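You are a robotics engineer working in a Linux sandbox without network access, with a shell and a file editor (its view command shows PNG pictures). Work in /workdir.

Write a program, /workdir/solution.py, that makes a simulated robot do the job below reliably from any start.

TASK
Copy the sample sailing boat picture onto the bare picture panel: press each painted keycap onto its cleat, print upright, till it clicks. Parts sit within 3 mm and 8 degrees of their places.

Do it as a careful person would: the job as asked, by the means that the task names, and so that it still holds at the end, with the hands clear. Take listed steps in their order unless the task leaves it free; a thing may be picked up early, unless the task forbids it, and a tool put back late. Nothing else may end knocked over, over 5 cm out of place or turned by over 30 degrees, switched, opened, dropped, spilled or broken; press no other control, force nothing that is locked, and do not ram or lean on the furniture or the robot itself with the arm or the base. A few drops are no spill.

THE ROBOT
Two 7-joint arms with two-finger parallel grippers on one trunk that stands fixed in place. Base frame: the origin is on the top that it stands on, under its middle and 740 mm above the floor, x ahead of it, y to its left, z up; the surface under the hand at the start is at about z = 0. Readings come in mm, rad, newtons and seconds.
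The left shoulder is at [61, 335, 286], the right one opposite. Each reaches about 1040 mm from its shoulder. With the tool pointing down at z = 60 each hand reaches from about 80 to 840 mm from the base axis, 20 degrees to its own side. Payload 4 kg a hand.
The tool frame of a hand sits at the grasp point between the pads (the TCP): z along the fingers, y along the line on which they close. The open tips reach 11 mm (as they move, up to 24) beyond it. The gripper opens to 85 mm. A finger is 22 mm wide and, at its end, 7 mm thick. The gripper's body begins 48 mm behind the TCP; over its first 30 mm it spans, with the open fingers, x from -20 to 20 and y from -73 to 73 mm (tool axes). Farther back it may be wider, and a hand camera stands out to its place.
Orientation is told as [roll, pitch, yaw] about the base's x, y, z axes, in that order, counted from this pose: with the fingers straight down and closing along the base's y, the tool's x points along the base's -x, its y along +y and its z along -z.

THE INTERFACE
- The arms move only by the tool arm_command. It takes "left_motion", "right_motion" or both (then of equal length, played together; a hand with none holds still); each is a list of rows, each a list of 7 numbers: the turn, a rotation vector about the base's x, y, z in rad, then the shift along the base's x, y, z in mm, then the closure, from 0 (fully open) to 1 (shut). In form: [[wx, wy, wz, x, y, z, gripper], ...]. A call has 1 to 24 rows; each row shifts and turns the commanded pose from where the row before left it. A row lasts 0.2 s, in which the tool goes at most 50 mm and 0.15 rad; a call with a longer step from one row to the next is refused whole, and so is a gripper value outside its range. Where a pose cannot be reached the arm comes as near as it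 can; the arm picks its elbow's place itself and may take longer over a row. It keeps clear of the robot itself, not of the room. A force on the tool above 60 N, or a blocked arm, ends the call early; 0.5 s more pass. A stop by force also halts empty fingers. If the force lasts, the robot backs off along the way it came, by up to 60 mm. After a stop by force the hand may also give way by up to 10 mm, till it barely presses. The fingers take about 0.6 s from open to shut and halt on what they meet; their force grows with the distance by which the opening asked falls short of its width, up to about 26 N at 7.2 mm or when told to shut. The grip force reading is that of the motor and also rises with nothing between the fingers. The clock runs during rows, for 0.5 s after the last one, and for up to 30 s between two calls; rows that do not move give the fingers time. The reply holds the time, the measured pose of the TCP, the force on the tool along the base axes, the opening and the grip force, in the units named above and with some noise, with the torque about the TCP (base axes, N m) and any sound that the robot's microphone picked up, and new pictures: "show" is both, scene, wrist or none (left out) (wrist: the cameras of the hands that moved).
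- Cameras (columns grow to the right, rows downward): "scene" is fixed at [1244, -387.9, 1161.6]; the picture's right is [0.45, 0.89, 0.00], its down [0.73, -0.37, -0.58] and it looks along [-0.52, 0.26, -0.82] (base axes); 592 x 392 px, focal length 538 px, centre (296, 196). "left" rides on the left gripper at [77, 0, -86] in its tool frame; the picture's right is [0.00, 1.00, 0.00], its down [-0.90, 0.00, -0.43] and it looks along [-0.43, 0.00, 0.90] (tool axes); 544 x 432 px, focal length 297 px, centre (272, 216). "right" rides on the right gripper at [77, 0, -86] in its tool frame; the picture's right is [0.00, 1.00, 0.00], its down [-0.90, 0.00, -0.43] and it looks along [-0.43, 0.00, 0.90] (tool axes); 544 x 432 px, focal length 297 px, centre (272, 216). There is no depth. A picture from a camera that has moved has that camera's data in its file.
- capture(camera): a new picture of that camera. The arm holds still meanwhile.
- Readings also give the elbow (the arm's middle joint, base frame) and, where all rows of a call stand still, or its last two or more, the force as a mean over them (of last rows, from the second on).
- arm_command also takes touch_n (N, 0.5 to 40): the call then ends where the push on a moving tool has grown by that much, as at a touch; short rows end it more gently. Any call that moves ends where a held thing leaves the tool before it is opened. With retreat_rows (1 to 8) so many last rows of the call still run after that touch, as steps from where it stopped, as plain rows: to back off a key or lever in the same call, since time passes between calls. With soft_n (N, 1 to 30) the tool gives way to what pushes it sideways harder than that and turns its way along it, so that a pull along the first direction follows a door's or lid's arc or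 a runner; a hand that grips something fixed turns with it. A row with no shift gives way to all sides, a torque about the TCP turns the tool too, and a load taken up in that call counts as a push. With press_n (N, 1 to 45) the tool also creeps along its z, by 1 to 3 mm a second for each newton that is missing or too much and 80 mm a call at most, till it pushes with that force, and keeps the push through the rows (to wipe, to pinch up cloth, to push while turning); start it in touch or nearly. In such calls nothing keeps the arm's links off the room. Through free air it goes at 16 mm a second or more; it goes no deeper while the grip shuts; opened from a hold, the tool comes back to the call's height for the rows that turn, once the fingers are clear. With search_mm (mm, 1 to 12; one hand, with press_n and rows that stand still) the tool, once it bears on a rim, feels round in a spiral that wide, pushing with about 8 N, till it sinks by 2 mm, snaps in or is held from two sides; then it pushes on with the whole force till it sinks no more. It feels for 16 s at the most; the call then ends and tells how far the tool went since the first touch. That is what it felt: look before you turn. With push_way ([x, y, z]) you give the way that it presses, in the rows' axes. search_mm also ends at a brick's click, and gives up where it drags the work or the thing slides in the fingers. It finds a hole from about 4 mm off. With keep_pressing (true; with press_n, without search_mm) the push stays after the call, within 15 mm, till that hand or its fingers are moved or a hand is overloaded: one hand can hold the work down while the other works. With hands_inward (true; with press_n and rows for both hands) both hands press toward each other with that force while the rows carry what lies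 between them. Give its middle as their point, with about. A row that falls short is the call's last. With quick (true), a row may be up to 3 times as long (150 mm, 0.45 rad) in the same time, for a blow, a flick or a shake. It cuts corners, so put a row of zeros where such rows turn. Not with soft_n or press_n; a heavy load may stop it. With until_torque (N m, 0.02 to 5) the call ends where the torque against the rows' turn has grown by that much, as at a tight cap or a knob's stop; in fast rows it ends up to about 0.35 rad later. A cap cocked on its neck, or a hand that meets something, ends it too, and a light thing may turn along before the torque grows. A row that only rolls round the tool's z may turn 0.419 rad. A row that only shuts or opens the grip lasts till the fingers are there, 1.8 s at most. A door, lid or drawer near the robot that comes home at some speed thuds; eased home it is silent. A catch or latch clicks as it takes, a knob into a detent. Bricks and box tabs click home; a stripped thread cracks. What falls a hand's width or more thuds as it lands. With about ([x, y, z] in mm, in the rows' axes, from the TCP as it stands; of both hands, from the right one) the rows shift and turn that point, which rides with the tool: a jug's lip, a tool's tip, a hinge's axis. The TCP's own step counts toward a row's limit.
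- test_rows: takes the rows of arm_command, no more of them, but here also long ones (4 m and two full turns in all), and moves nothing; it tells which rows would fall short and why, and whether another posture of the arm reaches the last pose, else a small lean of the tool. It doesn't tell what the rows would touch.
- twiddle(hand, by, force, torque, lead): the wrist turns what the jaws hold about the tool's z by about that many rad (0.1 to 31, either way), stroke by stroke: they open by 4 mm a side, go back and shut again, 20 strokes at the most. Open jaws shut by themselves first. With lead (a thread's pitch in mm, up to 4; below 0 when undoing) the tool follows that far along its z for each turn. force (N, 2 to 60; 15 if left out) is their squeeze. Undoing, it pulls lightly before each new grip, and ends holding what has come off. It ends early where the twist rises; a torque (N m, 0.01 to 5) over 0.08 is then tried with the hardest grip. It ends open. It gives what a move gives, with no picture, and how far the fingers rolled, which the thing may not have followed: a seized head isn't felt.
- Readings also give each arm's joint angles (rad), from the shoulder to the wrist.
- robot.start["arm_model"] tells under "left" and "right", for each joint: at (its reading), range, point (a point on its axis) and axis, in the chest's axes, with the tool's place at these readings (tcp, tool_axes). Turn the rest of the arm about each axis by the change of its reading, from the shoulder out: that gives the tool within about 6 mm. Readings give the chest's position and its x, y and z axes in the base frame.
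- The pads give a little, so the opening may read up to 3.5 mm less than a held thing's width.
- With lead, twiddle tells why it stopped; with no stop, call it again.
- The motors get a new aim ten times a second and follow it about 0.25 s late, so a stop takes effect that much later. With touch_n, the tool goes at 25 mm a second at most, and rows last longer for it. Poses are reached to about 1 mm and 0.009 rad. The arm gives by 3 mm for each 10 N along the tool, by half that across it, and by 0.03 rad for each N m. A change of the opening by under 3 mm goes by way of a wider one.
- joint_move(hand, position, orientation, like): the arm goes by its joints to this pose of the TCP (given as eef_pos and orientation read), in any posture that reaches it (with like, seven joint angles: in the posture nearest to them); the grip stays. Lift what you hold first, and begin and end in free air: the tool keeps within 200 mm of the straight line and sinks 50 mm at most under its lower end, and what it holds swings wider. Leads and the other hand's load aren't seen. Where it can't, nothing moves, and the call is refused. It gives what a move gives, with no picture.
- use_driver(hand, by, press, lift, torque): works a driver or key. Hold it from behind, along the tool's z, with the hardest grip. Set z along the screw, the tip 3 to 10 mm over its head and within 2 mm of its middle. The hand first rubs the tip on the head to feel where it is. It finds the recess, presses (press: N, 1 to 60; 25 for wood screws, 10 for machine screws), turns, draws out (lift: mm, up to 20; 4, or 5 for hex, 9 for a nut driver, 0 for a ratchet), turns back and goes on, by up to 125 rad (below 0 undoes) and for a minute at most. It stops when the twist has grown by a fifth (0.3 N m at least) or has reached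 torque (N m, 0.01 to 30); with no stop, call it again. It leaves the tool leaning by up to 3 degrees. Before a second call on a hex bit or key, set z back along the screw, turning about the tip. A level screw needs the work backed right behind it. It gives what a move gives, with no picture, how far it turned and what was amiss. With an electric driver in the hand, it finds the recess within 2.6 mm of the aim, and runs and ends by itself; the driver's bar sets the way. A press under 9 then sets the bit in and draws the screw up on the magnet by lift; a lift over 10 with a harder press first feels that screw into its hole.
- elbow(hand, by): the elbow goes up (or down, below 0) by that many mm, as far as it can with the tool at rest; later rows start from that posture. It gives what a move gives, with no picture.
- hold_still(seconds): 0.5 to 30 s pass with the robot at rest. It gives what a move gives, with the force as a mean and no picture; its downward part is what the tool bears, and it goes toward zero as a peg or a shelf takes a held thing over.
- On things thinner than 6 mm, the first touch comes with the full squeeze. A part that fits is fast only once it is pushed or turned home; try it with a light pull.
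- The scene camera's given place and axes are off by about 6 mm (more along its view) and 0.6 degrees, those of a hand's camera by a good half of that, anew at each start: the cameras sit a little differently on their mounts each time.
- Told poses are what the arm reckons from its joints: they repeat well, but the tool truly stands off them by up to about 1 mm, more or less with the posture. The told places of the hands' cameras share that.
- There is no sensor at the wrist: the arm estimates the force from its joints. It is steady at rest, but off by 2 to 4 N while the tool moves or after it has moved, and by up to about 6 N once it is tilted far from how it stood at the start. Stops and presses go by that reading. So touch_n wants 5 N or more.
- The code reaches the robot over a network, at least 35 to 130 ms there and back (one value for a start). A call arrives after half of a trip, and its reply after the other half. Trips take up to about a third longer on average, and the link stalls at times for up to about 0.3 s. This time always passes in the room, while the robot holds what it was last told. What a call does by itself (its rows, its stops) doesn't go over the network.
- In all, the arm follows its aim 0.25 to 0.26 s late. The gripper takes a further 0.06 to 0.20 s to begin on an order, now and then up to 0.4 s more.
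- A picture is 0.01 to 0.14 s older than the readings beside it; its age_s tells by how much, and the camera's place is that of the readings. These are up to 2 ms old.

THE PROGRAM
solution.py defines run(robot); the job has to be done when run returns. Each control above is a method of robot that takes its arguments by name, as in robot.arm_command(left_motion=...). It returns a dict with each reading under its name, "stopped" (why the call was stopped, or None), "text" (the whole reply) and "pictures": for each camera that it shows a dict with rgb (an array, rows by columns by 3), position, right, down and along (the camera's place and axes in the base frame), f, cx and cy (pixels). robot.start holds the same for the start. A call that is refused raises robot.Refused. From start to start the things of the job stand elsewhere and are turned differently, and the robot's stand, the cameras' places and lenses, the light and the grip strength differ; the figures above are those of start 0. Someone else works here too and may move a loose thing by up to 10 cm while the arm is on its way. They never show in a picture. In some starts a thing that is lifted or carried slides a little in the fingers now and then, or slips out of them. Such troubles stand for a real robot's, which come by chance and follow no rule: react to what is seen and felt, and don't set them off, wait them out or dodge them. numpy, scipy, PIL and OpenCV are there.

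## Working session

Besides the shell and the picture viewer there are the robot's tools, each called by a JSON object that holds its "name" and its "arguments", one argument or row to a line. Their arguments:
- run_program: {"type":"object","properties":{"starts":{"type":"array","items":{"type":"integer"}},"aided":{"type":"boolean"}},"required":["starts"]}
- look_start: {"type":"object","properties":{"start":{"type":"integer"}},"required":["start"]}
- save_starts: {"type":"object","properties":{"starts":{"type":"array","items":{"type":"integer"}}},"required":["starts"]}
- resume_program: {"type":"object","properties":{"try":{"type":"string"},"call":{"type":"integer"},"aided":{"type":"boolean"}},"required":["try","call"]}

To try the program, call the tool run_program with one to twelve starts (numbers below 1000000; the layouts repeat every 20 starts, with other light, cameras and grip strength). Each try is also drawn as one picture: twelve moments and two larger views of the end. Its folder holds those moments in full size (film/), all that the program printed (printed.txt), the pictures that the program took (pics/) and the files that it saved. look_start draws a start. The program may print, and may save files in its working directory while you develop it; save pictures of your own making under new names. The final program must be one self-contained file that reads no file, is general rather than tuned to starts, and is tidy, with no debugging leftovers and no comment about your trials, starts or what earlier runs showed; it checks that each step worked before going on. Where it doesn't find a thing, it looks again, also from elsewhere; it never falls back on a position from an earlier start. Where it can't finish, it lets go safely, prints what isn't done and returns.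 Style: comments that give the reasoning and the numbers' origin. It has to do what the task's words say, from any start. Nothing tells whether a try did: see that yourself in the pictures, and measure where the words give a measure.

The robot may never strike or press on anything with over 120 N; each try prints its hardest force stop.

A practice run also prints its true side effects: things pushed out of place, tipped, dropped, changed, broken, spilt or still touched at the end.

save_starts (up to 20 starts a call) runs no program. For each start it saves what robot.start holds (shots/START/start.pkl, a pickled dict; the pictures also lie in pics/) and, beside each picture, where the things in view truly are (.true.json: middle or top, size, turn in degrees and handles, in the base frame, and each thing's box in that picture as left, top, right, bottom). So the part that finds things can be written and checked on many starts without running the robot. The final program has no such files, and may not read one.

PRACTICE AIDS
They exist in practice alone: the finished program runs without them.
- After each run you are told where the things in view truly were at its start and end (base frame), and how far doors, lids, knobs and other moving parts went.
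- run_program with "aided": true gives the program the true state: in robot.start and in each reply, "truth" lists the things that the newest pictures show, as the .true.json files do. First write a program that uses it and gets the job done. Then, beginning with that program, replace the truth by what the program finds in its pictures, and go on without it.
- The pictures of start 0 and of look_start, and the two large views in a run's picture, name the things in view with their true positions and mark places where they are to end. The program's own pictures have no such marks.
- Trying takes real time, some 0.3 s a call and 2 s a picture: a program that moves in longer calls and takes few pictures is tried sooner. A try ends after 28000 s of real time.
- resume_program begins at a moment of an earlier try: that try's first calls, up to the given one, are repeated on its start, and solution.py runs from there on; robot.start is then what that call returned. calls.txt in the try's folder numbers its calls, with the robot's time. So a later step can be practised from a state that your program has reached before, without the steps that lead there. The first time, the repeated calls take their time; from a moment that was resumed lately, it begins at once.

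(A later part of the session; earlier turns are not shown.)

```bash
cd /workdir && cat src/80_job.py
```

```text
# ---------------------------------------------------------------------------------------------
# The job
# ---------------------------------------------------------------------------------------------

TOUCH = 8.0                     # N; the force reading strays by up to 4 while the tool moves
PRESS = 30.0                    # N; a keycap clicks at about 13
GIVE = 0.75                     # mm a newton that the arm has to be ordered into a press
# Opened deep between two rows, the fingers' backs lever the neighbours off their cleats. With the
# keycap so far over the face they are clear, and it is still round its own cleat.
RELEASE_HEIGHT = CLEAT_HEIGHT - 1
# Where to try next if a keycap hangs on its cleat's rim; the cleat takes it from 1.5 mm off.
HOPS = ((0, 0), (0, 0), (2, 0), (-2, 0), (0, 1.5), (0, -1.5))
ON_THE_CLEAT = (0, 3.5)         # from there a keycap's wall comes down on the cleat's flat top
MOST_SETBACKS = 40

Held = namedtuple("Held", "arm kind grip opening")


class Job(Stock):
    def __init__(self, robot):
        super().__init__(robot)
        self.held = None
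        self.troubles = []          # the places of the keycaps with which something went wrong
        self.tried = []             # the holds that were planned then, as (arm, tool)
        self.planned = []
        self.cocked = set()         # slots whose keycap would not be pressed home
        self.unheard = 0            # clicks that pressing has shown not to be missing

    def free_slots(self, kind):
        return [slot for slot in SLOTS if slot.kind == kind and slot not in self.filled]

    def effort(self, arm, place):
        """How awkward a place is for an arm, in mm beyond its easy reach; a change of arms counts."""
        distance = length((place - arm.shoulder)[:2])
        return max(distance - 700, 300 - distance, 0) + 40 * (arm in self.parked)

    def failures(self, cap):
        return sum(length(cap.pose.origin - place) < 20 for place in self.troubles)

    def next_cap(self, patience):
        """The keycap to deal with next, among those that have failed no more than patience times.

        Plain cases come first, which makes room for the others, and failed ones come last.
        Square keycaps come early too, as the fingers are wider than they are.
        """
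        def awkwardness(cap):
            place = cap.pose.origin
            effort = min(self.effort(arm, place) + 0.02 * length(place - arm.shoulder) for arm in self.arms)
            return effort + 100 * cap.pose.tilt + 500 * self.failures(cap) + 30 * (cap.kind.units > 1)

        paints = {slot.kind.paint for slot in SLOTS if slot not in self.filled}
        wanted = [cap for cap in self.loose if cap.kind.paint in paints and self.failures(cap) <= patience]
        # What has fallen on the panel is in the way of all others.
        strays = [cap for cap in wanted if cap.pose.origin[2] > FACE_Z]
        return min(strays or wanted, key=awkwardness, default=None)

    def look_at(self, place, height=0, unlike=None, yaw=0):
        """A picture of a place by the arm that has it easier, from another side than unlike."""
        fixed = Obstacles(self.tall_boxes() + self.panel_boxes()[:5])

        def suits(pose):
            camera = pose.outer(CAMERA)
            return ((unlike is None or length(camera - unlike.camera.origin) > 70)
                    and fixed.hand_gap(pose, hand_balls(FULL_OPENING)) > 5)

        def hidden(pose):
            return fixed.gap(np.linspace(place, pose.outer(CAMERA), 40)[4:], table=False) < 10

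        for arm in sorted(self.arms, key=lambda arm: self.effort(arm, place)):
            poses = [pose.shifted(height * UP) for pose in self.sight_poses(arm, place, self.yaws_near(arm) + yaw)]
            poses = sorted(filter(suits, poses), key=hidden)
            if any(self.posture(arm, pose) is not None for pose in poses[:12]):
                return self.look_from(arm, poses)
        raise Setback(f"no arm gets a view of {place.round()}")

    def over_seat(self, slot, grip):
        """The tool's pose that holds a keycap home on its cleat."""
        return self.panel @ seat(slot) @ grip.inverse()

    def mounting_poses(self, arm, kind, grip):
        return [self.over_seat(slot, grip) for slot in self.free_slots(kind)]

    def set_down_poses(self, arm, kind, grip):
        """Poses in which a held keycap, or else a fingertip, all but touches a free spot."""
        obstacles, spots = self.obstacles(), self.free_spots(arm, kind)
        corners = grip.outer(cap_corners(kind))
        width = np.ptp(corners[:, 1])
        points = np.vstack([corners, hand_balls(width)[:, :3]])
        leans = set_down_leans(kind, grip)
        leans = [lean for lean in leans if lean[0] < leans[0][0] + 1][::2]
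        for (_, pitch, roll), spot, yaw in itertools.product(leans, spots, self.yaws_near(arm, 8)):
            axes = tool_axes(yaw, pitch, roll)
            pose = Pose(spot - axes @ grip.origin, axes)
            pose = pose.shifted(UP * (spot[2] + 1 - pose.outer(points)[:, 2].min()))
            if (arm.reaches(pose) and obstacles.hand_gap(pose, hand_balls(width + 12)) > 0.5
                    and obstacles.hand_gap(pose, HAND_BALLS) > 4):
                yield pose

    def plan(self, cap):
        """Choose the arm, the hold, and whether the keycap goes to its cleat or first to a free spot."""
        if not self.free_slots(cap.kind):
            raise Setback(f"no cleat is free for a {cap.kind.name}")
        options = []
        for hold in holds(cap):
            arms = [arm for arm in self.arms if arm.reaches(hold.tool) and arm.reaches(backed_off(hold.tool))]
            leans = arms and set_down_leans(cap.kind, hold.grip)
            for arm in arms:
                cost = hold.cost + 0.3 * (arm in self.parked) + 0.06 * angle_between(arm.tool.axes, hold.tool.axes)
                cost -= 0.15 * arm.tool.near(backed_off(hold.tool), 10, 0.12)
                cost += 2 * sum(arm is other and hold.tool.near(tool, 15, 0.18) for other, tool in self.tried)
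                if hold.fair:
                    options.append((cost, arm, hold, True))
                if leans:
                    options.append((cost + 1 + leans[0][0], arm, hold, False))
        obstacles, tries = self.obstacles(without=cap), Counter()
        for _, arm, hold, direct in sorted(options, key=lambda option: option[0]):
            hold = tries[arm, direct] < 25 and with_room(hold, obstacles)
            if not hold:
                continue
            tries[arm, direct] += 1
            if self.posture(arm, backed_off(hold.tool), [hold.tool, arm.aloft(hold.tool)]) is None:
                continue
            goals = (self.mounting_poses if direct else self.set_down_poses)(arm, cap.kind, hold.grip)
            if any(self.posture(arm, goal) is not None for goal in itertools.islice(goals, 8)):
                self.planned = [(arm, hold.tool)]
                return arm, hold, direct
        raise Setback(f"no way to take the {cap.kind.name}")

    def study(self, cap):
        """Measure a keycap from two sides and plan; this ends with an open hand ready over it."""
        views = [self.look_at(cap.pose.origin, yaw=self.failures(cap))]
        for _ in range(6):
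            newest = views[-1]
            apart = [view for view in views if length(view.camera.origin - newest.camera.origin) > 45]
            found = self.identify([newest] + apart[-1:], cap)
            if not found:
                raise Setback(f"the {cap.kind.name} is not where it was seen")
            cap, place = found, found.pose.origin
            # One picture is enough to plan by only if the keycap plainly lies flat in the open.
            plain = (cap.pose.tilt < 0.1 and cap.rating > 0.5 and self.free_slots(cap.kind)
                     and self.is_level(place, 12) and place[2] < FACE_Z)
            if apart and self.slot_under(cap):
                return cap, None
            if apart or plain:
                arm, hold, direct = self.plan(cap)
                ready = backed_off(hold.tool)
                if apart and arm.tool.near(ready, 12, 0.16):
                    return cap, (arm, hold, direct)
                if apart or length(ready.outer(CAMERA) - newest.camera.origin) > 55:
                    views.append(self.look_from(arm, [ready], [hold.tool, arm.aloft(hold.tool)]))
                    continue
            views.append(self.look_at(place, unlike=newest))
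        raise Setback(f"the pictures of the {cap.kind.name} do not agree")

    def slot_under(self, cap):
        """The slot on whose cleat a keycap sits the right way up, if any."""
        poses = [cap.pose] if cap.kind.legend else turned_alike(cap.kind, cap.pose)
        return next((slot for slot in self.free_slots(cap.kind) for pose in poses
                     if pose.near(self.panel @ seat(slot), 3.5, 0.14) and slot not in self.cocked), None)

    def pick(self, arm, cap, hold):
        arm.move(steps_between(arm.tool, backed_off(hold.tool)), hold.opening, rest=2)
        if arm.feel(hold.tool.origin - arm.tool.origin, TOUCH, 5) > 3:
            raise Setback(f"the fingers met something on the way to the {cap.kind.name}")
        if not arm.tool.near(hold.tool, 1.2, 0.03):
            arm.settle(hold.tool)
        arm.set_fingers(0)
        self.forget(cap)
        # The taper and the give of the pads take up to 5 mm off the width.
        if not -6 < arm.opening - hold.width < 1.5:
            arm.set_fingers(hold.opening)
            raise Setback(f"the fingers missed the {cap.kind.name}")
        # The fingers centre the keycap between them; any other miss of the hand stays in the grip.
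        grip = Pose(arm.tool.inner(hold.tool.outer(hold.grip.origin)) * [1, 0, 1], hold.grip.axes)
        self.held = Held(arm, cap.kind, grip, arm.opening)
        arm.load = np.c_[grip.outer(cap_corners(cap.kind)), np.full(8, 6.0)]    # it may slide so far
        self.cocked.clear()
        if arm.feel(10 * UP, 1.5 * TOUCH, 5) > 6:
            self.let_go(hold.opening)
            raise Setback(f"the {cap.kind.name} did not come up")

    def let_go(self, opening, rise=22):
        arm, self.held = self.held.arm, None
        arm.set_fingers(opening)
        arm.move(steps_between(arm.tool, arm.tool.shifted(rise * UP), 12))

    def set_down(self):
        """Put the held keycap on a free spot, if it can be with its print up; gives the spot."""
        arm, kind, grip, _ = self.held
        arm.move(self.way_to(arm, (pose.shifted(12 * UP) for pose in self.set_down_poses(arm, kind, grip))), rest=1)
        arm.feel(-14 * UP, TOUCH - 2, 2)
        place = arm.tool.outer(grip.origin)
        self.let_go(arm.opening + 12)
        return place

    def carry_to_panel(self):
        """Bring the held keycap over a free cleat and measure both there; gives that slot."""
        arm, kind, grip, opening = self.held
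        for _ in range(3):
            poses = [pose.shifted(25 * UP) for pose in self.mounting_poses(arm, kind, grip)]
            view = arm.look(self.way_to(arm, poses))
            if self.track_panel(view, self.filled):
                break
            self.seek_panel(arm)
        else:
            raise Setback("the panel could not be measured")
        # If it has slid down in the fingers, its taper has let them shut further. Their
        # reading goes in steps of 0.4 mm.
        slid = max(opening - arm.opening - 0.4, 0) * CAP_HEIGHT / (2 * CAP_TAPER)
        grip, rating = fit_held(view, kind, arm.tool, grip @ Pose([0, 0, -slid]))
        if rating < CAP_RATING or slid > CAP_HEIGHT:
            raise Setback(f"the {kind.name} does not sit in the fingers as it should")
        self.held = Held(arm, kind, grip, arm.opening)
        return min(self.free_slots(kind),
                   key=lambda slot: length(self.over_seat(slot, grip).origin - arm.tool.origin))

    def touch_down(self, slot, hop):
        """Lower the held keycap, hop off its cleat's middle; gives how high over the face it bears."""
        arm, _, grip, _ = self.held
        home = self.over_seat(slot, grip).shifted(self.panel.axes[:, :2] @ hop)
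        arm.settle(home.shifted((CLEAT_HEIGHT + 4) * UP))
        beyond = 3.0            # makes about 6 N: enough to slide over the cleat's chamfer
        way = home.origin[2] - beyond - arm.tool.origin[2]
        return arm.feel(way * UP, TOUCH, 1.5) - beyond

    def mount(self):
        """Ease the held keycap onto a free cleat, let it go, and press it home from above."""
        for hop in HOPS:
            slot = self.carry_to_panel()
            arm, kind, grip, _ = self.held
            if self.touch_down(slot, hop) < CLEAT_HEIGHT / 2:
                break
            # It hangs on the rim, or it sits lower in the fingers than thought: feel which.
            arm.move([arm.tool.shifted(7 * UP)])
            slid = self.touch_down(slot, ON_THE_CLEAT) - CLEAT_HEIGHT
            if slid > 5:        # more than that would have shown in the opening
                raise Setback(f"something lies on the cleat of the {kind.name}")
            self.held = Held(arm, kind, grip @ Pose([0, 0, -slid]), arm.opening)
        else:
            raise Setback(f"the {kind.name} does not go onto its cleat")
        rise = self.over_seat(slot, grip).origin[2] + RELEASE_HEIGHT - arm.tool.origin[2]
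        arm.move([arm.tool.shifted(rise * UP)])
        self.let_go(arm.opening + 5, rise=12)       # a change under 3 mm would open them wide
        home = self.press(slot)
        view = self.look_down(self.filled | {slot})
        cap = self.seen_on(view, slot)
        if not home or cap.rating < SEEN_RATING or self.slot_under(cap) != slot:
            self.note(cap)
            raise Setback(f"the {kind.name} " + ("is not seen in its place" if home else "is not home"))
        self.filled.add(slot)
        self.take_stock(view)

    def press(self, slot):
        """Press on a slot's keycap with the shut fingertips; tells if it is then as low as it should be."""
        top = (self.panel @ seat(slot)).origin + (CAP_HEIGHT / 2 + tip_reach(0)) * UP
        for arm in sorted(self.arms, key=lambda arm: arm in self.parked):
            goals = sorted((Pose(top + 9 * UP, tool_axes(self.panel.yaw + yaw)) for yaw in (0, np.pi)),
                           key=lambda goal: angle_between(goal.axes, arm.tool.axes))
            if any(self.posture(arm, goal) is not None for goal in goals):
                break
        self.engage(arm)
        arm.move(self.way_to(arm, goals))
        arm.set_fingers(0)
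        beyond = PRESS * GIVE
        height = arm.feel((top[2] - beyond - arm.tool.origin[2]) * UP, PRESS, 2.5, back=12) - beyond
        if height > 1.8:        # the arm knows its height to about 1 mm
            self.cocked.add(slot)
        return abs(height) <= 1.8

    def look_down(self, filled):
        """A picture of the panel from where the hand is, which also measures the panel anew."""
        arm = self.working_arm()
        view = arm.look([arm.tool.shifted(40 * UP)], FULL_OPENING)
        self.track_panel(view, filled)
        return view

    def missing_clicks(self):
        return len(self.filled) - sum(arm.clicks for arm in self.arms) - self.unheard

    def press_again(self):
        """Where a keycap was heard to pop off, press them, the nearest first, till it has clicked again."""
        hand = self.panel.inner(self.working_arm().tool.origin)
        for slot in sorted(self.filled, key=lambda slot: length(np.maximum(
                np.abs(hand - seat(slot).origin)[:2] - cap_half(slot.kind)[:2], 0))):
            if self.missing_clicks() > 0 and not self.press(slot):
                self.filled.remove(slot)
                raise Setback(f"the {slot.kind.name} has come off")
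        self.unheard += self.missing_clicks()

    def seen_on(self, view, slot):
        likeness = Likeness(slot.kind)
        poses = turned_alike(slot.kind, self.panel @ seat(slot))
        # An X reads the same after half a turn.
        pose, _ = max((climb(likeness.score([view]), pose, [0.7, 0.7, 0, 0, 0, 0.02], 5, 30)
                       for pose in (poses[:2] if slot.kind == KEY_X else poses)), key=lambda result: result[1])
        return Cap(slot.kind, pose, likeness.rating(view, pose))

    def check_picture(self):
        """A last look at the whole picture; a slot that does not show its paint is free again."""
        view = self.look_at(self.panel.origin, height=130)
        if not self.track_panel(view, self.filled):
            self.seek_panel(self.working_arm())
            raise Setback("the panel is not where it was")
        for slot in SLOTS:
            pose = self.panel @ seat(slot)
            if view.shows(view.project(pose.origin), 6) and paint_share(view, slot.kind, pose) < PAINT_SHARE:
                self.filled.remove(slot)
                raise Setback(f"the {slot.kind.name} is not seen in its place")

    def working_arm(self):
        return next((arm for arm in self.arms if arm not in self.parked), self.arms[self.side > 0])

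    def advance(self, cap):
        """Bring a keycap one step on: onto its cleat, or to where it is easier to take."""
        cap, plan = self.study(cap)
        if plan is None:
            slot = self.slot_under(cap)
            if not self.press(slot):
                raise Setback(f"the {cap.kind.name} is not home")
            self.filled.add(slot)
            self.forget(cap)
            return
        arm, hold, direct = plan
        self.pick(arm, cap, hold)
        if direct:
            self.mount()
        else:
            self.take_stock(self.look_at(self.set_down()))

    def recover(self):
        """After a setback: raise the hand, free it, and see what lies where that happened."""
        arm = self.working_arm()
        place = arm.tool.origin * [1, 1, 0]
        if self.held and arm.opening < 6:
            self.held = None
        arm.move(steps_between(arm.tool, arm.aloft(arm.tool), shift=15))
        if self.held:
            self.take_stock(self.look_at(self.set_down()))
        self.take_stock(self.look_at(place, height=110))

    def search(self, number):
        """Go over the whole table again, each time from other places."""
        self.seek_panel(self.working_arm())
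        shift = ([-50, 0, 20], [40, 40, -30], [0, -40, 50])[number % 3]
        for arm in sorted(self.arms, key=lambda arm: arm in self.parked):
            for view in self.sweep(arm, shift):
                self.take_stock(view)

    def work(self):
        for view in self.get_bearings():
            self.take_stock(view)
        searches, upset = 0, False
        while len(self.troubles) < MOST_SETBACKS and searches < 8:
            cap, self.planned = None, []
            try:
                if upset or self.held:
                    upset = False
                    self.recover()
                    continue
                upset = True
                if self.missing_clicks():
                    self.press_again()
                elif len(self.filled) == len(SLOTS):
                    self.check_picture()
                    return
                elif cap := self.next_cap(patience=2 + searches):
                    self.advance(cap)
                else:
                    searches += 1
                    self.search(searches)
                upset = False
            except Setback as setback:
                print(f"Setback: {setback}.")
                self.troubles.append(cap.pose.origin if cap else np.zeros(3))
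                self.tried += self.planned

    def leave(self):
        """Put down what is still held, at worst right where it is, and take the hands away."""
        try:
            if self.held:
                self.set_down()
        except Setback:
            if self.held:
                self.held.arm.feel(-self.held.arm.tool.origin[2] * UP, TOUCH, 4)
                self.let_go(self.held.arm.opening + 5)
        for arm in self.arms:
            self.park(arm)


def run(robot):
    job = Job(robot)
    for stage in (job.work, job.leave):
        try:
            stage()
        except Setback as setback:
            print(f"Cannot go on: {setback}.")
    missing = [slot.kind.name for slot in SLOTS if slot not in job.filled]
    print("Not done: " + ", ".join(missing) if missing else "Done: all keycaps are clicked on.")
```

```bash
cd /workdir && cat build.sh dev.py devlog.py drop.py t27.py t28.py; ls runs
```

```text
cat src/*.py $1 devlog.py > solution.py
import pickle,time,json,glob,sys
from mont import mont
exec(''.join(open(f).read() for f in sorted(glob.glob('src/*.py'))))
np.set_printoptions(precision=2,suppress=True,linewidth=200)
def load(d): return pickle.load(open(d+'/log.pkl','rb'))
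def pics(L,tag,mounts=None,hand=None):
    mounts=mounts or {'left':np.zeros(6),'right':np.zeros(6)}
    return [View(p,mkcal(mounts,k),r[k+'_opening']) for t,n,kw,r,dt in L if t==tag for k,p in r.get('pictures',{}).items() if k!='scene' and hand in(None,k)]
def bgr(v): return v.rgb[...,::-1].copy()
DS=['runs/005_start15','runs/006_start3']+sorted(glob.glob('runs/007_*'))
def true_panel(L):
    t=L[0][3]['truth'][0]; return level(*t['centre'][:2],FACE_Z,np.radians(t['yaw']))
def calib(L):
    M={'left':np.zeros(6),'right':np.zeros(6)}; out={}
    for h in M:
        V=pics(L,'cal',M,h)+pics(L,'sweep',M,h)[1:3]
        out[h]=fit_outlines(V,true_panel(L),panel_solids(()),(9,6,4,2,2),True)+(V,)
    return M,out
import os
def scene(d):
    """log, mounts, panel, sample, board"""
    L=load(d); f=d+'/geo.pkl'
    if not os.path.exists(f):
        M,out=calib(L); P=out['left'][0]; side=1 if np.cos(P.yaw)>0 else -1
        S,r=spot_sample(pics(L,'sample',M)[-1],side)
        B,q=spot_board(pics(L,'sweep',M),P,side)
        pickle.dump((M,[(x.origin,x.axes) for x in (P,S,B)],q),open(f,'wb'))
    M,G,q=pickle.load(open(f,'rb'))
    return (L,M,*[Pose(*g) for g in G])
TK=[BACK]*3+[SHIFT]*2+[SPACE]+[KEY_X]*2+[ENTER]*2+[CAPS,KEY_R,ENTER,KEY_W,CAPS]
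def flat_pose(t):
    c=np.array(t['centre'],float); c[2]=6.5 if c[2]<11 else 15.5
    return Pose(c,about_z(np.radians(t['yaw'])))

def mkcal(M,k):
    c=Calibration(); c.mount=M[k]; c.grey=GREY.setdefault((id(M),k),np.zeros(2)); KEEP.append(M); return c
GREY={}; KEEP=[]
def draw(im,v,kind,pose,col=(0,255,0),sc=1,off=(0,0)):
    px=((v.project(pose.outer(cap_corners(kind)))-off+.5)*sc-.5)
    for a,b in CAP_EDGES: cv2.line(im,tuple((px[a]*8).astype(int).tolist()),tuple((px[b]*8).astype(int).tolist()),(0,0,255) if {a,b}=={6,7} else col,1,cv2.LINE_AA,3)
def crop(v,kind,pose,txt='',r=50,out=150):
    c=v.project(pose.origin).round().astype(int); off=c-r; sc=out/(2*r)
    im=cv2.resize(cv2.getRectSubPix(bgr(v),(2*r,2*r),(float(c[0])-.5,float(c[1])-.5)),(out,out),interpolation=cv2.INTER_CUBIC)
    if kind: draw(im,v,kind,pose,sc=sc,off=off)
    cv2.putText(im,txt,(2,12),0,.42,(0,0,0),3); cv2.putText(im,txt,(2,12),0,.42,(255,255,255),1); return im
PC=dict(blue=(255,0,0),green=(0,255,0),red=(0,0,255),brown=(0,140,200),white=(255,255,255))
def paintim(v): return np.clip(sum(im[...,None]*np.array(PC[k]) for k,im in v.paints.items()),0,255).astype(np.uint8)
def setgrey(L,M,P,B):
    rnd=np.random.default_rng(0)
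    for h in M:
        V=pics(L,'sweep',M,h); pts=B.outer(np.c_[rnd.uniform(-1,1,(2000,2))*[390,150],np.zeros(2000)]); pts=pts[np.abs(P.inner(pts)[:,0])>170]
        V[0].grey[:]=np.median(np.vstack([sample(np.dstack(v.tones[1:]),px)[v.shows(px)] for v in V for px in [v.project(pts)]]),0)
def heldview(o):
    c=Calibration(); c.mount,c.grey=o['cal']; v=View(o['pic'],c,o['op']); T=Pose(*o['T']); P=Pose(*o['panel'])
    a=np.arcsin(np.radians(o['zx'])); z=np.array([np.sin(a),0,-np.cos(a)]); y=np.array([0,np.sign(T.axes[:,1]@P.axes[:,1]),0])
    return v,KINDS[o['k']],T,Pose(o['prior'],np.c_[np.cross(y,z),y,z])
class Kin:
    """kinematic stand-in for the robot"""
    class Refused(Exception): pass
    def __init__(s,start): s.start=start; s.t=0; s.swings=0
    def reply(s):
        r=dict(stopped=None,pictures={})
        for a in s.arms:
            T=s.T[a.name]; r[a.name+'_eef_pos']=T.origin; r[a.name+'_orientation']=tool_angles(T.axes)[::-1]; r[a.name+'_joint angles']=s.q[a.name]; r[a.name+'_opening']=85
            C=T@Pose(CAMERA,np.array([[0,1,0],[-.9,0,-.43],[-.43,0,.9]]).T)
            r['pictures'][a.name]=dict(rgb=np.zeros((432,544,3)),position=C.origin,right=C.axes[:,0],down=C.axes[:,1],along=C.axes[:,2],f=297,cx=272,cy=216)
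        return r
    def arm_command(s,**kw):
        a=[a for a in s.arms if a.name+'_motion' in kw][0]; T,q=s.T[a.name],s.q[a.name]
        for r in kw[a.name+'_motion']:
            assert length(r[3:6])<50 and (length(r[:3])<.15), r
            T=Pose(T.origin+r[3:6],turn(r[:3])@T.axes); s.t+=.2
            for _ in range(3): q=q+a.step_toward(q,T)
        s.T[a.name],s.q[a.name]=T,q; s.t+=.6; return s.reply()
    def joint_move(s,hand,position,orientation,like):
        s.t+=1+3*np.abs(s.q[hand]-like).max(); s.swings+=1
        s.q[hand]=np.array(like); s.T[hand]=Pose(position,tool_axes(*orientation[::-1])); return s.reply()
_C={}
def restore(d,n):
    if d not in _C: _C.clear(); _C[d]=load(d),pickle.load(open(d+'/state.pkl','rb'))
    L,S=_C[d]; st=[s for s in S if s['n']<=n][-1]; k=Kin(L[0][3]); j=Job(k); k.arms=j.arms
    j.panel,j.board,j.sample=[st[x] and Pose(*st[x]) for x in ('panel','board','sample')]; j.side=st['side']; j.filled={SLOTS[i] for i in st['filled']}
    j.loose=[Cap(KINDS[c],Pose(*p),r) for c,p,r in st['loose']]; j.parked={a for a in j.arms if a.name in st['parked']}
    for a in j.arms: a.read(L[n][3]); a.calibration.mount[:],a.calibration.grey[:]=st['cal'][a.name]
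    k.T={a.name:a.tool for a in j.arms}; k.q={a.name:a.joints for a in j.arms}
    return j,L
def viewat(j,L,n):
    r=L[n][3]; a=[a for a in j.arms if a.name in r['pictures']][0]; return View(r['pictures'][a.name],a.calibration,r[a.name+'_opening'])
_S0=[]
def case(c):
    if not _S0: _S0.append(pickle.load(open('shots/0/start.pkl','rb')))
    j=Job(Kin(_S0[0])); st=c['st']
    j.panel,j.board,j.sample=[Pose(*st[x]) for x in ('panel','board','sample')]; j.side=st['side']; j.filled={SLOTS[i] for i in st['filled']}
    V=[]
    for pic,m,g,op in c['V']:
        k=Calibration(); k.mount[:]=m; k.grey[:]=g; V.append(View(pic,k,op)); j.mask(V[-1])
    kind=[k for k in KINDS if k.name==c['name']][0]
    e=V[0].project(c['p']); B=sorted((b for b in find_blobs(V[0]) if b.paint==kind.paint and length(b.pixel-e)<40+cap_half(kind)[0]),key=lambda b:length(b.pixel-e))
    return j,V,kind,B[0].pixel if B else e


import pickle as _pk, time as _tm
LOG = []
TAG = ['']
VERBOSE = True
np.set_printoptions(precision=1, suppress=True, linewidth=200)
_f = open('trace.txt', 'w')
def _p(*a): print('%6.1f' % LOG[-1][3]['clock'], '#%d' % (len(LOG) - 1), *a, file=_f, flush=True)
class _Rec:
    def __init__(s, robot):
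        s._r = robot; s.start = robot.start; s.Refused = robot.Refused
        LOG.append(('start', 'start', {}, robot.start, 0))
    def __getattr__(s, name):
        f = getattr(s._r, name)
        def g(**kw):
            t = _tm.time()
            try: rep = f(**kw)
            except s.Refused as e: _p('   ! REFUSED', name, e); raise
            LOG.append((TAG[0], name, kw, rep, _tm.time() - t))
            if rep.get('stopped') and 'as was asked' not in rep['stopped'] or rep.get('heard'): _p('   !', TAG[0], '' if 'as was asked' in str(rep.get('stopped')) else rep.get('stopped'), rep.get('heard'))
            return rep
        return g
def _show(x):
    if isinstance(x, Cap): return '%s %s yaw %.0f tilt %.0f r %.2f' % (x.kind.name, x.pose.origin, np.degrees(x.pose.yaw), np.degrees(x.pose.tilt), x.rating)
    if isinstance(x, Hold): return 'hold %s w %.0f open %.0f cost %.2f grip %s' % (np.degrees(tool_angles(x.tool.axes)), x.width, x.opening, x.cost, x.grip.origin)
    if isinstance(x, Arm): return x.name
    if isinstance(x, Kind): return x.name
    if isinstance(x, Slot): return '%s@%.0f,%.0f' % (x.kind.name, x.x, x.y)
    if isinstance(x, Pose): return '%s zx %.1f' % (x.origin, np.degrees(x.axes[0, 2]))
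    if isinstance(x, View): return 'v'
    if isinstance(x, (tuple, list)): return '(' + ', '.join(_show(y) for y in x) + ')'
    if isinstance(x, float): return '%.2f' % x
    return str(x)
STATE = []
def _state(j):
    g = lambda p: p and (p.origin, p.axes)
    return dict(n=len(LOG) - 1, panel=g(j.panel), board=g(j.board), sample=g(j.sample), side=j.side, filled=[SLOTS.index(s) for s in j.filled], parked=[a.name for a in j.parked],
                loose=[(KINDS.index(c.kind), g(c.pose), c.rating) for c in j.loose], cal={a.name: (a.calibration.mount.copy(), a.calibration.grey.copy()) for a in j.arms})
def _wrap(cls, name, after=None, tag=True):
    f = getattr(cls, name) if cls else globals()[name]
    def g(*a, **k):
        old = TAG[0]
        if tag: TAG[0] = name
        if cls and isinstance(a[0], Job): STATE.append(_state(a[0]))
        try: r = f(*a, **k)
        except Setback as e:
            if not hasattr(e, 'told'): e.told = 1; _p('SETBACK in', name, e)
            raise
        finally: TAG[0] = old
        if after: _p(name, after(a, r))
        return r
    setattr(cls, name, g) if cls else globals().__setitem__(name, g)
def _arm(a): r = LOG[-1][3]; return '%s %s F %s open %.1f' % (a.name, a.tool.origin, np.array(r[a.name + '_contact_force']), a.opening)
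_wrap(Job, 'advance', lambda a, r: 'ok filled %d loose %d\n' % (len(a[0].filled), len(a[0].loose)))
_wrap(Job, 'study', lambda a, r: _show(r))
_wrap(Job, 'identify', lambda a, r: '%d ' % len(a[1]) + _show(r), False)
_wrap(Job, 'pick', lambda a, r: _arm(a[1]))
for _n in ('mount', 'look_down', 'find_sample', 'sweep'): _wrap(Job, _n)
_wrap(Job, 'touch_down', lambda a, r: '%s h %.1f %s' % (a[2], r, _arm(a[0].held.arm)), False)
_wrap(Job, 'press', lambda a, r: '%s %s h %.1f' % (_show(a[1]), r, SHORT[0] - PRESS * GIVE))
_wrap(Job, 'press_again', lambda a, r: 'unheard %d' % a[0].unheard)
SHORT = [0]
for _n in ('set_down', 'recover', 'search', 'seek_panel'): _wrap(Job, _n, lambda a, r: _arm(a[0].working_arm()) + ' %s' % np.degrees(tool_angles(a[0].working_arm().tool.axes)))
_wrap(Job, 'calibrate', lambda a, r: '%s %s' % (a[1].name, a[1].calibration.mount * [1, 1, 1, 1e3, 1e3, 1e3]))
_wrap(Job, 'seen_on', lambda a, r: '%s off %s r %.2f' % (_show(a[2]), (a[0].panel @ seat(a[2])).inner(r.pose.origin), r.rating), False)
_wrap(Job, 'track_panel', lambda a, r: '%s %s %.2f' % (r, a[0].panel.origin[:2], np.degrees(a[0].panel.yaw)), False)
def _true(T):
    tr = LOG[-1][3].get('truth') or []
    t = min(tr, key=lambda t: length(T.outer([0, 0, 22]) - t['centre']), default=None)
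    return ' TRUE %s tilt %s' % (T.inner(t['centre']), t['tilt']) if t and length(T.outer([0, 0, 22]) - t['centre']) < 15 else ''
_wrap(None, 'fit_held', lambda a, r: _show(a[3]) + ' -> ' + _show(r) + _true(a[2]), False)
_wrap(Arm, 'feel', lambda a, r: SHORT.__setitem__(0, r) or '%.0fN %.1f %s' % (a[2], r, _arm(a[0])), False)
_wrap(Arm, 'swing', lambda a, r: '%s %s %s' % (a[0].name, r, a[1]), False)
_wrap(Job, 'check_picture', lambda a, r: 'shares %s' % (100 * np.sort(SH[-19:])[:5]))
SH = []
_ps = paint_share
def paint_share(*a): SH.append(_ps(*a)); return SH[-1]
_run = run
def run(robot):
    t = _tm.time()
    try: _run(_Rec(robot))
    finally:
        _pk.dump(LOG, open('log.pkl', 'wb')); _pk.dump(STATE, open('state.pkl', 'wb'))
        print('real %.0f s, in calls %.0f s' % (_tm.time() - t, sum(l[4] for l in LOG)))


# practice only: let keycaps fall over the panel, to exercise the recovery
_carry = Job.carry_to_panel
_drops = [0, None]
def _dropping(self):
    arm = self.held.arm
    if _drops[1] is None: _drops[1] = np.random.default_rng(int(abs(arm.tool.origin).sum() * 10))
    rnd = _drops[1]
    if _drops[0] < 6 and rnd.random() < 0.3:
        _drops[0] += 1
        place = self.panel.outer([rnd.uniform(-125, 125), rnd.uniform(-145, 90), 0])
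        place[2] = 94
        arm.move(self.way_to(arm, [Pose(place, tool_axes(y + rnd.uniform(-1, 1))) for y in self.yaws_near(arm)]))
        _p('DROP', self.held.kind.name, self.panel.inner(place))
        arm.set_fingers(30); arm.set_fingers(0)
        raise Setback("test drop")
    return _carry(self)
Job.carry_to_panel = _dropping
# false strays on the panel in look_down / recover / sweep pictures
exec(open('dev.py').read())
import warnings
for d in sorted(glob.glob(sys.argv[1])):
    L=load(d); N=[i for i,l in enumerate(L) if l[0] in('look_down','recover') and l[3].get('pictures')][:24]; out=[]; t0=time.time(); del L
    for n in N:
        j,L=restore(d,n); v=viewat(j,L,n); old=list(j.loose); _fc=fit_cap; seen=[]
        def fit_cap(*a,f=_fc): c=f(*a); seen.append(c); return c
        j.take_stock(v); fit_cap=_fc
        for c in seen:
            if c.rating>0.2 and (c.pose.origin[2]>FACE_Z or (c.rating>.4 and all(length(c.pose.origin-o.pose.origin)>15 for o in old))): out.append('#%d %s %s r%.2f'%(n,c.kind.name,c.pose.origin.round(),c.rating))
    print(d[5:],'%.1fs'%((time.time()-t0)/len(N)),len(out),out[:6],flush=True)
# after each drop: is the lost cap listed from the recover picture?
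exec(open('dev.py').read())
import re
ims=[]
for d in sorted(glob.glob(sys.argv[1])):
    for line in open(d+'/trace.txt'):
        if not('DROP' in line or ('left the tool' in line and '!' in line)): continue
        n0=int(re.search(r'#(\d+)',line)[1]); j,L=restore(d,n0)
        n=next((i for i in range(n0+1,min(n0+12,len(L))) if L[i][0]=='recover' and L[i][3].get('pictures')),None)
        if n is None: continue
        h=j.working_arm().tool.origin; j,L=restore(d,n); v=viewat(j,L,n); j.loose=[]; j.take_stock(v)
        near=[c for c in j.loose if c.pose.origin[2]>FACE_Z or length((c.pose.origin-h)[:2])<60]
        tr=[t for t in L[n][3]['truth'][1:] if (t['centre'][2]>30 or length((t['centre']-h)[:2])<60) and all(length(j.panel.inner(t['centre'])-seat(s).origin)>4 for s in j.filled)]
        ok=tr and all(any(length(c.pose.origin-t['centre'])<9 for c in near) for t in tr) and len(near)<=len(tr)
        if not ok:
            print(d[5:],n,line.split('DROP')[-1][:12].strip(),[(c.kind.name,c.pose.origin.round(),round(c.rating,2)) for c in near],[(t['centre'],t['tilt']) for t in tr])
            im=bgr(v); [draw(im,v,c.kind,c.pose) for c in j.loose]; cv2.putText(im,'%s #%d'%(d[5:],n),(104,36),0,.5,(255,255,255),2)
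            if not near or tr: ims.append(im[20:330,100:450])
ims+=[ims[0]*0]*(-len(ims)%4); cv2.imwrite('m.png',np.vstack([np.hstack(ims[i:i+4]) for i in range(0,len(ims),4)]))
004_start0
005_start15
006_start3
007_start1
007_start13
007_start14
007_start16
007_start7
007_start8
019_start1
019_start15
019_start7
019_start8
020_start22
020_start25
020_start29
020_start30
020_start31
020_start32
020_start33
020_start37
020_start39
021_start34
021_start38
021_start42
021_start45
021_start51
021_start59
```

```bash
cd /workdir && sh build.sh && grep -c "_dropping" solution.py; python lint.py; df -h . | tail -1; nproc
```

```text
0
undefined []
attr undefined ['EDGE_STEPS', 'PRINT_WORTH', 'EDGE_WORTH']
once only ['__matmul__']
long lines 11 max 117
/dev/vda        252G  5.2G   76G   7% /
2
```

```bash
cd /workdir && timeout 550 python t27.py 'runs/020_start3[0-3]' 2>&1 | tail; cat t21.py
```

```text
020_start30 0.2s 0 []
Traceback (most recent call last):
  File "/workdir/t27.py", line 12, in <module>
    print(d[5:],'%.1fs'%((time.time()-t0)/len(N)),len(out),out[:6],flush=True)
                         ~~~~~~~~~~~~~~~~^~~~~~~
ZeroDivisionError: float division by zero
# study results vs truth
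exec(open('dev.py').read())
import re
E=[]
for d in sorted(glob.glob(sys.argv[1])):
    L=load(d)
    for line in open(d+'/trace.txt'):
        m=re.match(r'\s*[\d.]+ #(\d+) study \((.*?) \[(.*?)\] yaw (\S+) tilt (\S+) r ([\d.]+)',line)
        if not m: continue
        n=int(m[1]); p=np.array(m[3].split(),float); tr=L[n][3].get('truth') or []
        t=min(tr,key=lambda t:length(p-t['centre']),default=None)
        if t is None or length(p-t['centre'])>15:
            if float(m[6])<0.5: print(d[5:],n,m[2],'no truth',m[5],m[6])
            continue
        e=p-t['centre']; E.append(e)
        if length(e)>2.2 or abs(float(m[5])-t['tilt'])>5 or float(m[6])<0.5: print(d[5:],n,m[2],e.round(1),'tilt',m[5],t['tilt'],'r',m[6])
print(len(E),np.mean(E,0),np.std(E,0))
```

{"name": "run_program", "arguments": {
  "starts": [65,71,74,78,63,67],
  "aided": false
}}

```text
start 65: the program ran to its end; ended at 1047 s after 449 calls; force stops 0; side effects: none; picture: runs/022_start65/film.png
truly, at the start (base frame, mm): bare picture panel middle [520.0, 70.0, 23.0], turned 0.0 degrees; wide painted keycap middle [800.0, 19.0, 16.0], turned -33.0 degrees; wide painted keycap middle [207.0, -194.0, 7.0], turned 135.0 degrees; wide painted keycap middle [768.0, -269.0, 7.0], turned 42.0 degrees; long painted keycap middle [464.0, -180.0, 7.0], turned -172.0 degrees; long painted keycap middle [683.0, -188.0, 7.0], turned -132.0 degrees; painted space bar middle [256.0, 148.0, 16.0], turned 138.0 degrees; square painted keycap middle [367.0, 16.0, 16.0], turned 92.0 degrees; square painted keycap middle [726.0, 30.0, 16.0], turned -127.0 degrees; wide painted keycap middle [425.0, -132.0, 7.0], turned 173.0 degrees; wide painted keycap middle [736.0, 123.0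, 16.0], turned -168.0 degrees; wide painted keycap middle [280.0, 5.0, 16.0], turned 135.0 degrees; square painted keycap middle [804.0, 93.0, 16.0], turned 108.0 degrees; wide painted keycap middle [167.0, 38.0, 16.0], turned -47.0 degrees; square painted keycap middle [329.0, -1.0, 16.0], turned -26.0 degrees; wide painted keycap middle [166.0, -96.0, 16.0], turned 112.0 degrees
truly, at the end (base frame, mm): bare picture panel middle [521.0, 70.0, 23.0], turned 0.0 degrees; wide painted keycap middle [578.0, -31.0, 38.0], turned 0.0 degrees; wide painted keycap middle [464.0, -32.0, 38.0], turned 1.0 degrees; wide painted keycap middle [521.0, -31.0, 38.0], turned 1.0 degrees; long painted keycap middle [495.0, -2.0, 38.0], turned 0.0 degrees; long painted keycap middle [548.0, -2.0, 38.0], turned 0.0 degrees; painted space bar middle [521.0, 27.0, 38.0], turned 0.0 degrees; square painted keycap middle [451.0, 26.0, 38.0], turned 2.0 degrees; square painted keycap middle [591.0, 27.0, 38.0], turned 0.0 degrees; wide painted keycap middle [585.0, 56.0, 38.0], turned 0.0 degrees; wide painted keycap middle [546.0, 114.0, 38.0], turned 0.0 degrees; wide painted keycap middle [496.0, 56.0, 38.0], turned 0.0 degrees; square painted keycap middle [506.0, 114.0, 38.0], turned 1.0 degrees; wide painted keycap middle [546.0, 56.0, 38.0], turned 0.0 degrees; square painted keycap middle [575.0, 85.0, 38.0], turned 0.0 degrees; wide painted keycap middle [496.0, 85.0, 38.0], turned 0.0 degrees
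Setback: the left arm stopped: stopped in row 17 (left hand): the held thing left the tool; the commanded pose is now the measured one.
Setback: the fingers missed the white Enter.
Done: all keycaps are clicked on.
real 1582 s, in calls 1392 s

start 71: the program ran to its end; ended at 1015 s after 432 calls; force stops 0; side effects: none; picture: runs/022_start71/film.png
truly, at the start (base frame, mm): bare picture panel middle [519.0, 19.0, 23.0], turned -3.0 degrees; wide painted keycap middle [680.0, -197.0, 7.0], turned -126.0 degrees; wide painted keycap middle [307.0, -120.0, 12.0], turned 98.0 degrees; wide painted keycap middle [774.0, 101.0, 16.0], turned -44.0 degrees; long painted keycap middle [581.0, -177.0, 7.0], turned 113.0 degrees; long painted keycap middle [823.0, -161.0, 7.0], turned -136.0 degrees; painted space bar middle [348.0, -229.0, 7.0], turned -29.0 degrees; square painted keycap middle [680.0, 52.0, 16.0], turned -9.0 degrees; square painted keycap middle [626.0, -236.0, 7.0], turned 170.0 degrees; wide painted keycap middle [201.0, 29.0, 16.0], turned 100.0 degrees; wide painted keycap middle [703.0, 161.0, 16.0], turned -102.0 degrees; wide painted keycap middle [280.0, 178.0, 16.0], turned -97.0 degrees; square painted keycap middle [768.0, 157.0, 16.0], turned 158.0 degrees; wide painted keycap middle [352.0, 163.0, 16.0], turned -82.0 degrees; square painted keycap middle [362.0, 89.0, 16.0], turned 145.0 degrees; wide painted keycap middle [273.0, 10.0, 16.0], turned 168.0 degrees
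truly, at the end (base frame, mm): bare picture panel middle [521.0, 18.0, 23.0], turned -3.0 degrees; wide painted keycap middle [516.0, -83.0, 38.0], turned -3.0 degrees; wide painted keycap middle [459.0, -80.0, 38.0], turned -4.0 degrees; wide painted keycap middle [573.0, -86.0, 38.0], turned -2.0 degrees; long painted keycap middle [491.0, -53.0, 38.0], turned -3.0 degrees; long painted keycap middle [544.0, -55.0, 38.0], turned -3.0 degrees; painted space bar middle [519.0, -25.0, 38.0], turned 177.0 degrees; square painted keycap middle [449.0, -22.0, 38.0], turned -1.0 degrees; square painted keycap middle [589.0, -28.0, 38.0], turned -2.0 degrees; wide painted keycap middle [545.0, 3.0, 38.0], turned -3.0 degrees; wide painted keycap middle [546.0, 32.0, 38.0], turned -2.0 degrees; wide painted keycap middle [497.0, 34.0, 38.0], turned -4.0 degrees; square painted keycap middle [508.0, 63.0, 38.0], turned -3.0 degrees; wide painted keycap middle [584.0, 1.0, 38.0], turned -3.0 degrees; square painted keycap middle [576.0, 30.0, 38.0], turned -3.0 degrees; wide painted keycap middle [496.0, 5.0, 38.0], turned -3.0 degrees
Done: all keycaps are clicked on.
real 1609 s, in calls 1461 s

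start 74: the program ran to its end; ended at 1015 s after 423 calls; force stops 0; side effects: none; picture: runs/022_start74/film.png
truly, at the start (base frame, mm): bare picture panel middle [480.0, -70.0, 23.0], turned 180.0 degrees; wide painted keycap middle [219.0, -158.0, 16.0], turned -124.0 degrees; wide painted keycap middle [661.0, 90.0, 16.0], turned 59.0 degrees; wide painted keycap middle [208.0, -50.0, 16.0], turned -39.0 degrees; long painted keycap middle [322.0, -161.0, 16.0], turned -66.0 degrees; long painted keycap middle [144.0, -54.0, 16.0], turned 105.0 degrees; painted space bar middle [740.0, -97.0, 16.0], turned 45.0 degrees; square painted keycap middle [176.0, -163.0, 16.0], turned 150.0 degrees; square painted keycap middle [322.0, 92.0, 16.0], turned -6.0 degrees; wide painted keycap middle [730.0, 164.0, 7.0], turned -124.0 degrees; wide painted keycap middle [165.0, 9.0, 16.0], turned -38.0 degrees; wide painted keycap middle [653.0, 205.0, 7.0], turned 120.0 degrees; square painted keycap middle [424.0, 180.0, 7.0], turned -139.0 degrees; wide painted keycap middle [475.0, 102.0, 16.0], turned -91.0 degrees; square painted keycap middle [785.0, 16.0, 16.0], turned -48.0 degrees; wide painted keycap middle [833.0, -69.0, 16.0], turned -163.0 degrees
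truly, at the end (base frame, mm): bare picture panel middle [482.0, -70.0, 23.0], turned 180.0 degrees; wide painted keycap middle [482.0, 32.0, 38.0], turned 180.0 degrees; wide painted keycap middle [425.0, 32.0, 38.0], turned -180.0 degrees; wide painted keycap middle [539.0, 32.0, 38.0], turned -180.0 degrees; long painted keycap middle [508.0, 3.0, 38.0], turned 180.0 degrees; long painted keycap middle [455.0, 3.0, 38.0], turned 180.0 degrees; painted space bar middle [482.0, -26.0, 38.0], turned 180.0 degrees; square painted keycap middle [412.0, -26.0, 38.0], turned 179.0 degrees; square painted keycap middle [551.0, -26.0, 38.0], turned 178.0 degrees; wide painted keycap middle [457.0, -113.0, 38.0], turned 180.0 degrees; wide painted keycap middle [418.0, -55.0, 38.0], turned 180.0 degrees; wide painted keycap middle [506.0, -55.0, 38.0], turned 179.0 degrees; square painted keycap middle [536.0, -55.0, 38.0], turned -180.0 degrees; wide painted keycap middle [457.0, -55.0, 38.0], turned 180.0 degrees; square painted keycap middle [466.0, -142.0, 38.0], turned 179.0 degrees; wide painted keycap middle [506.0, -84.0, 38.0], turned -180.0 degrees
Setback: the red R is not where it was seen.
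Done: all keycaps are clicked on.
real 1564 s, in calls 1405 s

start 78: the program ran to its end; ended at 1079 s after 446 calls; force stops 0; side effects: none; picture: runs/022_start78/film.png
truly, at the start (base frame, mm): bare picture panel middle [520.0, 70.0, 23.0], turned 0.0 degrees; wide painted keycap middle [728.0, -260.0, 7.0], turned 51.0 degrees; wide painted keycap middle [245.0, 172.0, 16.0], turned -176.0 degrees; wide painted keycap middle [576.0, -104.0, 16.0], turned -162.0 degrees; long painted keycap middle [623.0, -201.0, 7.0], turned -107.0 degrees; long painted keycap middle [858.0, -21.0, 16.0], turned 88.0 degrees; painted space bar middle [308.0, 110.0, 16.0], turned 6.0 degrees; square painted keycap middle [776.0, -27.0, 16.0], turned -161.0 degrees; square painted keycap middle [713.0, -185.0, 7.0], turned 170.0 degrees; wide painted keycap middle [190.0, -65.0, 16.0], turned -38.0 degrees; wide painted keycap middle [746.0, 93.0, 16.0], turned 56.0 degrees; wide painted keycap middle [345.0, 168.0, 16.0], turned -35.0 degrees; square painted keycap middle [475.0, -150.0, 7.0], turned 134.0 degrees; wide painted keycap middle [171.0, 2.0, 16.0], turned -170.0 degrees; square painted keycap middle [208.0, 107.0, 16.0], turned 162.0 degrees; wide painted keycap middle [260.0, -107.0, 16.0], turned 21.0 degrees
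truly, at the end (base frame, mm): bare picture panel middle [521.0, 70.0, 23.0], turned 0.0 degrees; wide painted keycap middle [578.0, -32.0, 38.0], turned 0.0 degrees; wide painted keycap middle [521.0, -32.0, 38.0], turned 0.0 degrees; wide painted keycap middle [464.0, -32.0, 38.0], turned 0.0 degrees; long painted keycap middle [495.0, -3.0, 38.0], turned 0.0 degrees; long painted keycap middle [548.0, -3.0, 38.0], turned 0.0 degrees; painted space bar middle [521.0, 26.0, 38.0], turned 0.0 degrees; square painted keycap middle [451.0, 26.0, 38.0], turned 0.0 degrees; square painted keycap middle [591.0, 26.0, 38.0], turned 0.0 degrees; wide painted keycap middle [585.0, 55.0, 38.0], turned 0.0 degrees; wide painted keycap middle [546.0, 113.0, 38.0], turned -1.0 degrees; wide painted keycap middle [496.0, 55.0, 38.0], turned 0.0 degrees; square painted keycap middle [506.0, 113.0, 38.0], turned -1.0 degrees; wide painted keycap middle [546.0, 55.0, 38.0], turned 0.0 degrees; square painted keycap middle [575.0, 84.0, 38.0], turned 0.0 degrees; wide painted keycap middle [496.0, 84.0, 38.0], turned 0.0 degrees
Setback: the brown X is not where it was seen.
Setback: the blue Back does not sit in the fingers as it should.
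Setback: the right arm stopped: stopped in row 1 (right hand): the held thing left the tool; the commanded pose is now the measured one.
Setback: the right arm stopped: stopped in row 5 (right hand): the held thing left the tool; the commanded pose is now the measured one.
Done: all keycaps are clicked on.
real 1690 s, in calls 1493 s

start 63: the program ran to its end; ended at 1173 s after 498 calls; force stops 0; side effects: none; picture: runs/022_start63/film.png
truly, at the start (base frame, mm): bare picture panel middle [520.0, 70.0, 23.0], turned 0.0 degrees; wide painted keycap middle [479.0, -130.0, 7.0], turned 17.0 degrees; wide painted keycap middle [245.0, -246.0, 7.0], turned 6.0 degrees; wide painted keycap middle [873.0, 29.0, 16.0], turned 149.0 degrees; long painted keycap middle [790.0, 14.0, 16.0], turned 163.0 degrees; long painted keycap middle [709.0, 15.0, 16.0], turned -66.0 degrees; painted space bar middle [361.0, 113.0, 16.0], turned -102.0 degrees; square painted keycap middle [434.0, -147.0, 7.0], turned -142.0 degrees; square painted keycap middle [775.0, -193.0, 7.0], turned -170.0 degrees; wide painted keycap middle [364.0, 208.0, 16.0], turned -162.0 degrees; wide painted keycap middle [814.0, 120.0, 16.0], turned -57.0 degrees; wide painted keycap middle [534.0, -203.0, 7.0], turned -83.0 degrees; square painted keycap middle [755.0, 184.0, 16.0], turned -88.0 degrees; wide painted keycap middle [268.0, -98.0, 16.0], turned 20.0 degrees; square painted keycap middle [304.0, 168.0, 16.0], turned -134.0 degrees; wide painted keycap middle [381.0, -177.0, 7.0], turned -45.0 degrees
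truly, at the end (base frame, mm): bare picture panel middle [522.0, 70.0, 23.0], turned 0.0 degrees; wide painted keycap middle [465.0, -31.0, 38.0], turned 0.0 degrees; wide painted keycap middle [522.0, -31.0, 38.0], turned 0.0 degrees; wide painted keycap middle [579.0, -31.0, 38.0], turned 1.0 degrees; long painted keycap middle [548.0, -2.0, 38.0], turned 0.0 degrees; long painted keycap middle [495.0, -2.0, 38.0], turned 0.0 degrees; painted space bar middle [522.0, 27.0, 38.0], turned 180.0 degrees; square painted keycap middle [592.0, 27.0, 38.0], turned 0.0 degrees; square painted keycap middle [452.0, 27.0, 38.0], turned 0.0 degrees; wide painted keycap middle [546.0, 56.0, 38.0], turned 0.0 degrees; wide painted keycap middle [546.0, 114.0, 38.0], turned 0.0 degrees; wide painted keycap middle [497.0, 85.0, 38.0], turned 0.0 degrees; square painted keycap middle [506.0, 114.0, 38.0], turned 0.0 degrees; wide painted keycap middle [585.0, 56.0, 38.0], turned 0.0 degrees; square painted keycap middle [576.0, 85.0, 38.0], turned 0.0 degrees; wide painted keycap middle [497.0, 56.0, 38.0], turned 0.0 degrees
Setback: the brown space bar is not where it was seen.
Setback: the left arm stopped: stopped in row 18 (left hand): the held thing left the tool; the commanded pose is now the measured one.
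Done: all keycaps are clicked on.
real 1745 s, in calls 1551 s

start 67: the program ran to its end; ended at 1159 s after 485 calls; force stops 0; side effects: none; picture: runs/022_start67/film.png
truly, at the start (base frame, mm): bare picture panel middle [519.0, -71.0, 23.0], turned -180.0 degrees; wide painted keycap middle [530.0, 118.0, 12.0], turned 23.0 degrees; wide painted keycap middle [684.0, 103.0, 16.0], turned -77.0 degrees; wide painted keycap middle [287.0, -74.0, 16.0], turned 135.0 degrees; long painted keycap middle [438.0, 162.0, 7.0], turned -170.0 degrees; long painted keycap middle [236.0, 132.0, 11.0], turned 68.0 degrees; painted space bar middle [872.0, 15.0, 16.0], turned -86.0 degrees; square painted keycap middle [373.0, 48.0, 16.0], turned -31.0 degrees; square painted keycap middle [283.0, 105.0, 16.0], turned -126.0 degrees; wide painted keycap middle [816.0, 25.0, 16.0], turned 91.0 degrees; wide painted keycap middle [205.0, -21.0, 16.0], turned -109.0 degrees; wide painted keycap middle [538.0, 202.0, 7.0], turned 31.0 degrees; square painted keycap middle [324.0, -164.0, 16.0], turned 167.0 degrees; wide painted keycap middle [820.0, 76.0, 16.0], turned 6.0 degrees; square painted keycap middle [847.0, 145.0, 8.0], turned 54.0 degrees; wide painted keycap middle [822.0, 208.0, 7.0], turned -137.0 degrees
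truly, at the end (base frame, mm): bare picture panel middle [520.0, -71.0, 23.0], turned -180.0 degrees; wide painted keycap middle [519.0, 30.0, 38.0], turned -180.0 degrees; wide painted keycap middle [462.0, 30.0, 38.0], turned -180.0 degrees; wide painted keycap middle [576.0, 31.0, 38.0], turned 179.0 degrees; long painted keycap middle [493.0, 1.0, 38.0], turned -180.0 degrees; long painted keycap middle [546.0, 2.0, 38.0], turned -179.0 degrees; painted space bar middle [520.0, -28.0, 38.0], turned 0.0 degrees; square painted keycap middle [450.0, -28.0, 38.0], turned -180.0 degrees; square painted keycap middle [590.0, -27.0, 38.0], turned -180.0 degrees; wide painted keycap middle [496.0, -115.0, 38.0], turned -179.0 degrees; wide painted keycap middle [495.0, -57.0, 38.0], turned 180.0 degrees; wide painted keycap middle [545.0, -56.0, 38.0], turned -180.0 degrees; square painted keycap middle [574.0, -56.0, 38.0], turned -179.0 degrees; wide painted keycap middle [496.0, -86.0, 38.0], turned 180.0 degrees; square painted keycap middle [505.0, -144.0, 38.0], turned 179.0 degrees; wide painted keycap middle [545.0, -85.0, 38.0], turned -180.0 degrees
Done: all keycaps are clicked on.
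real 1818 s, in calls 1604 s
```

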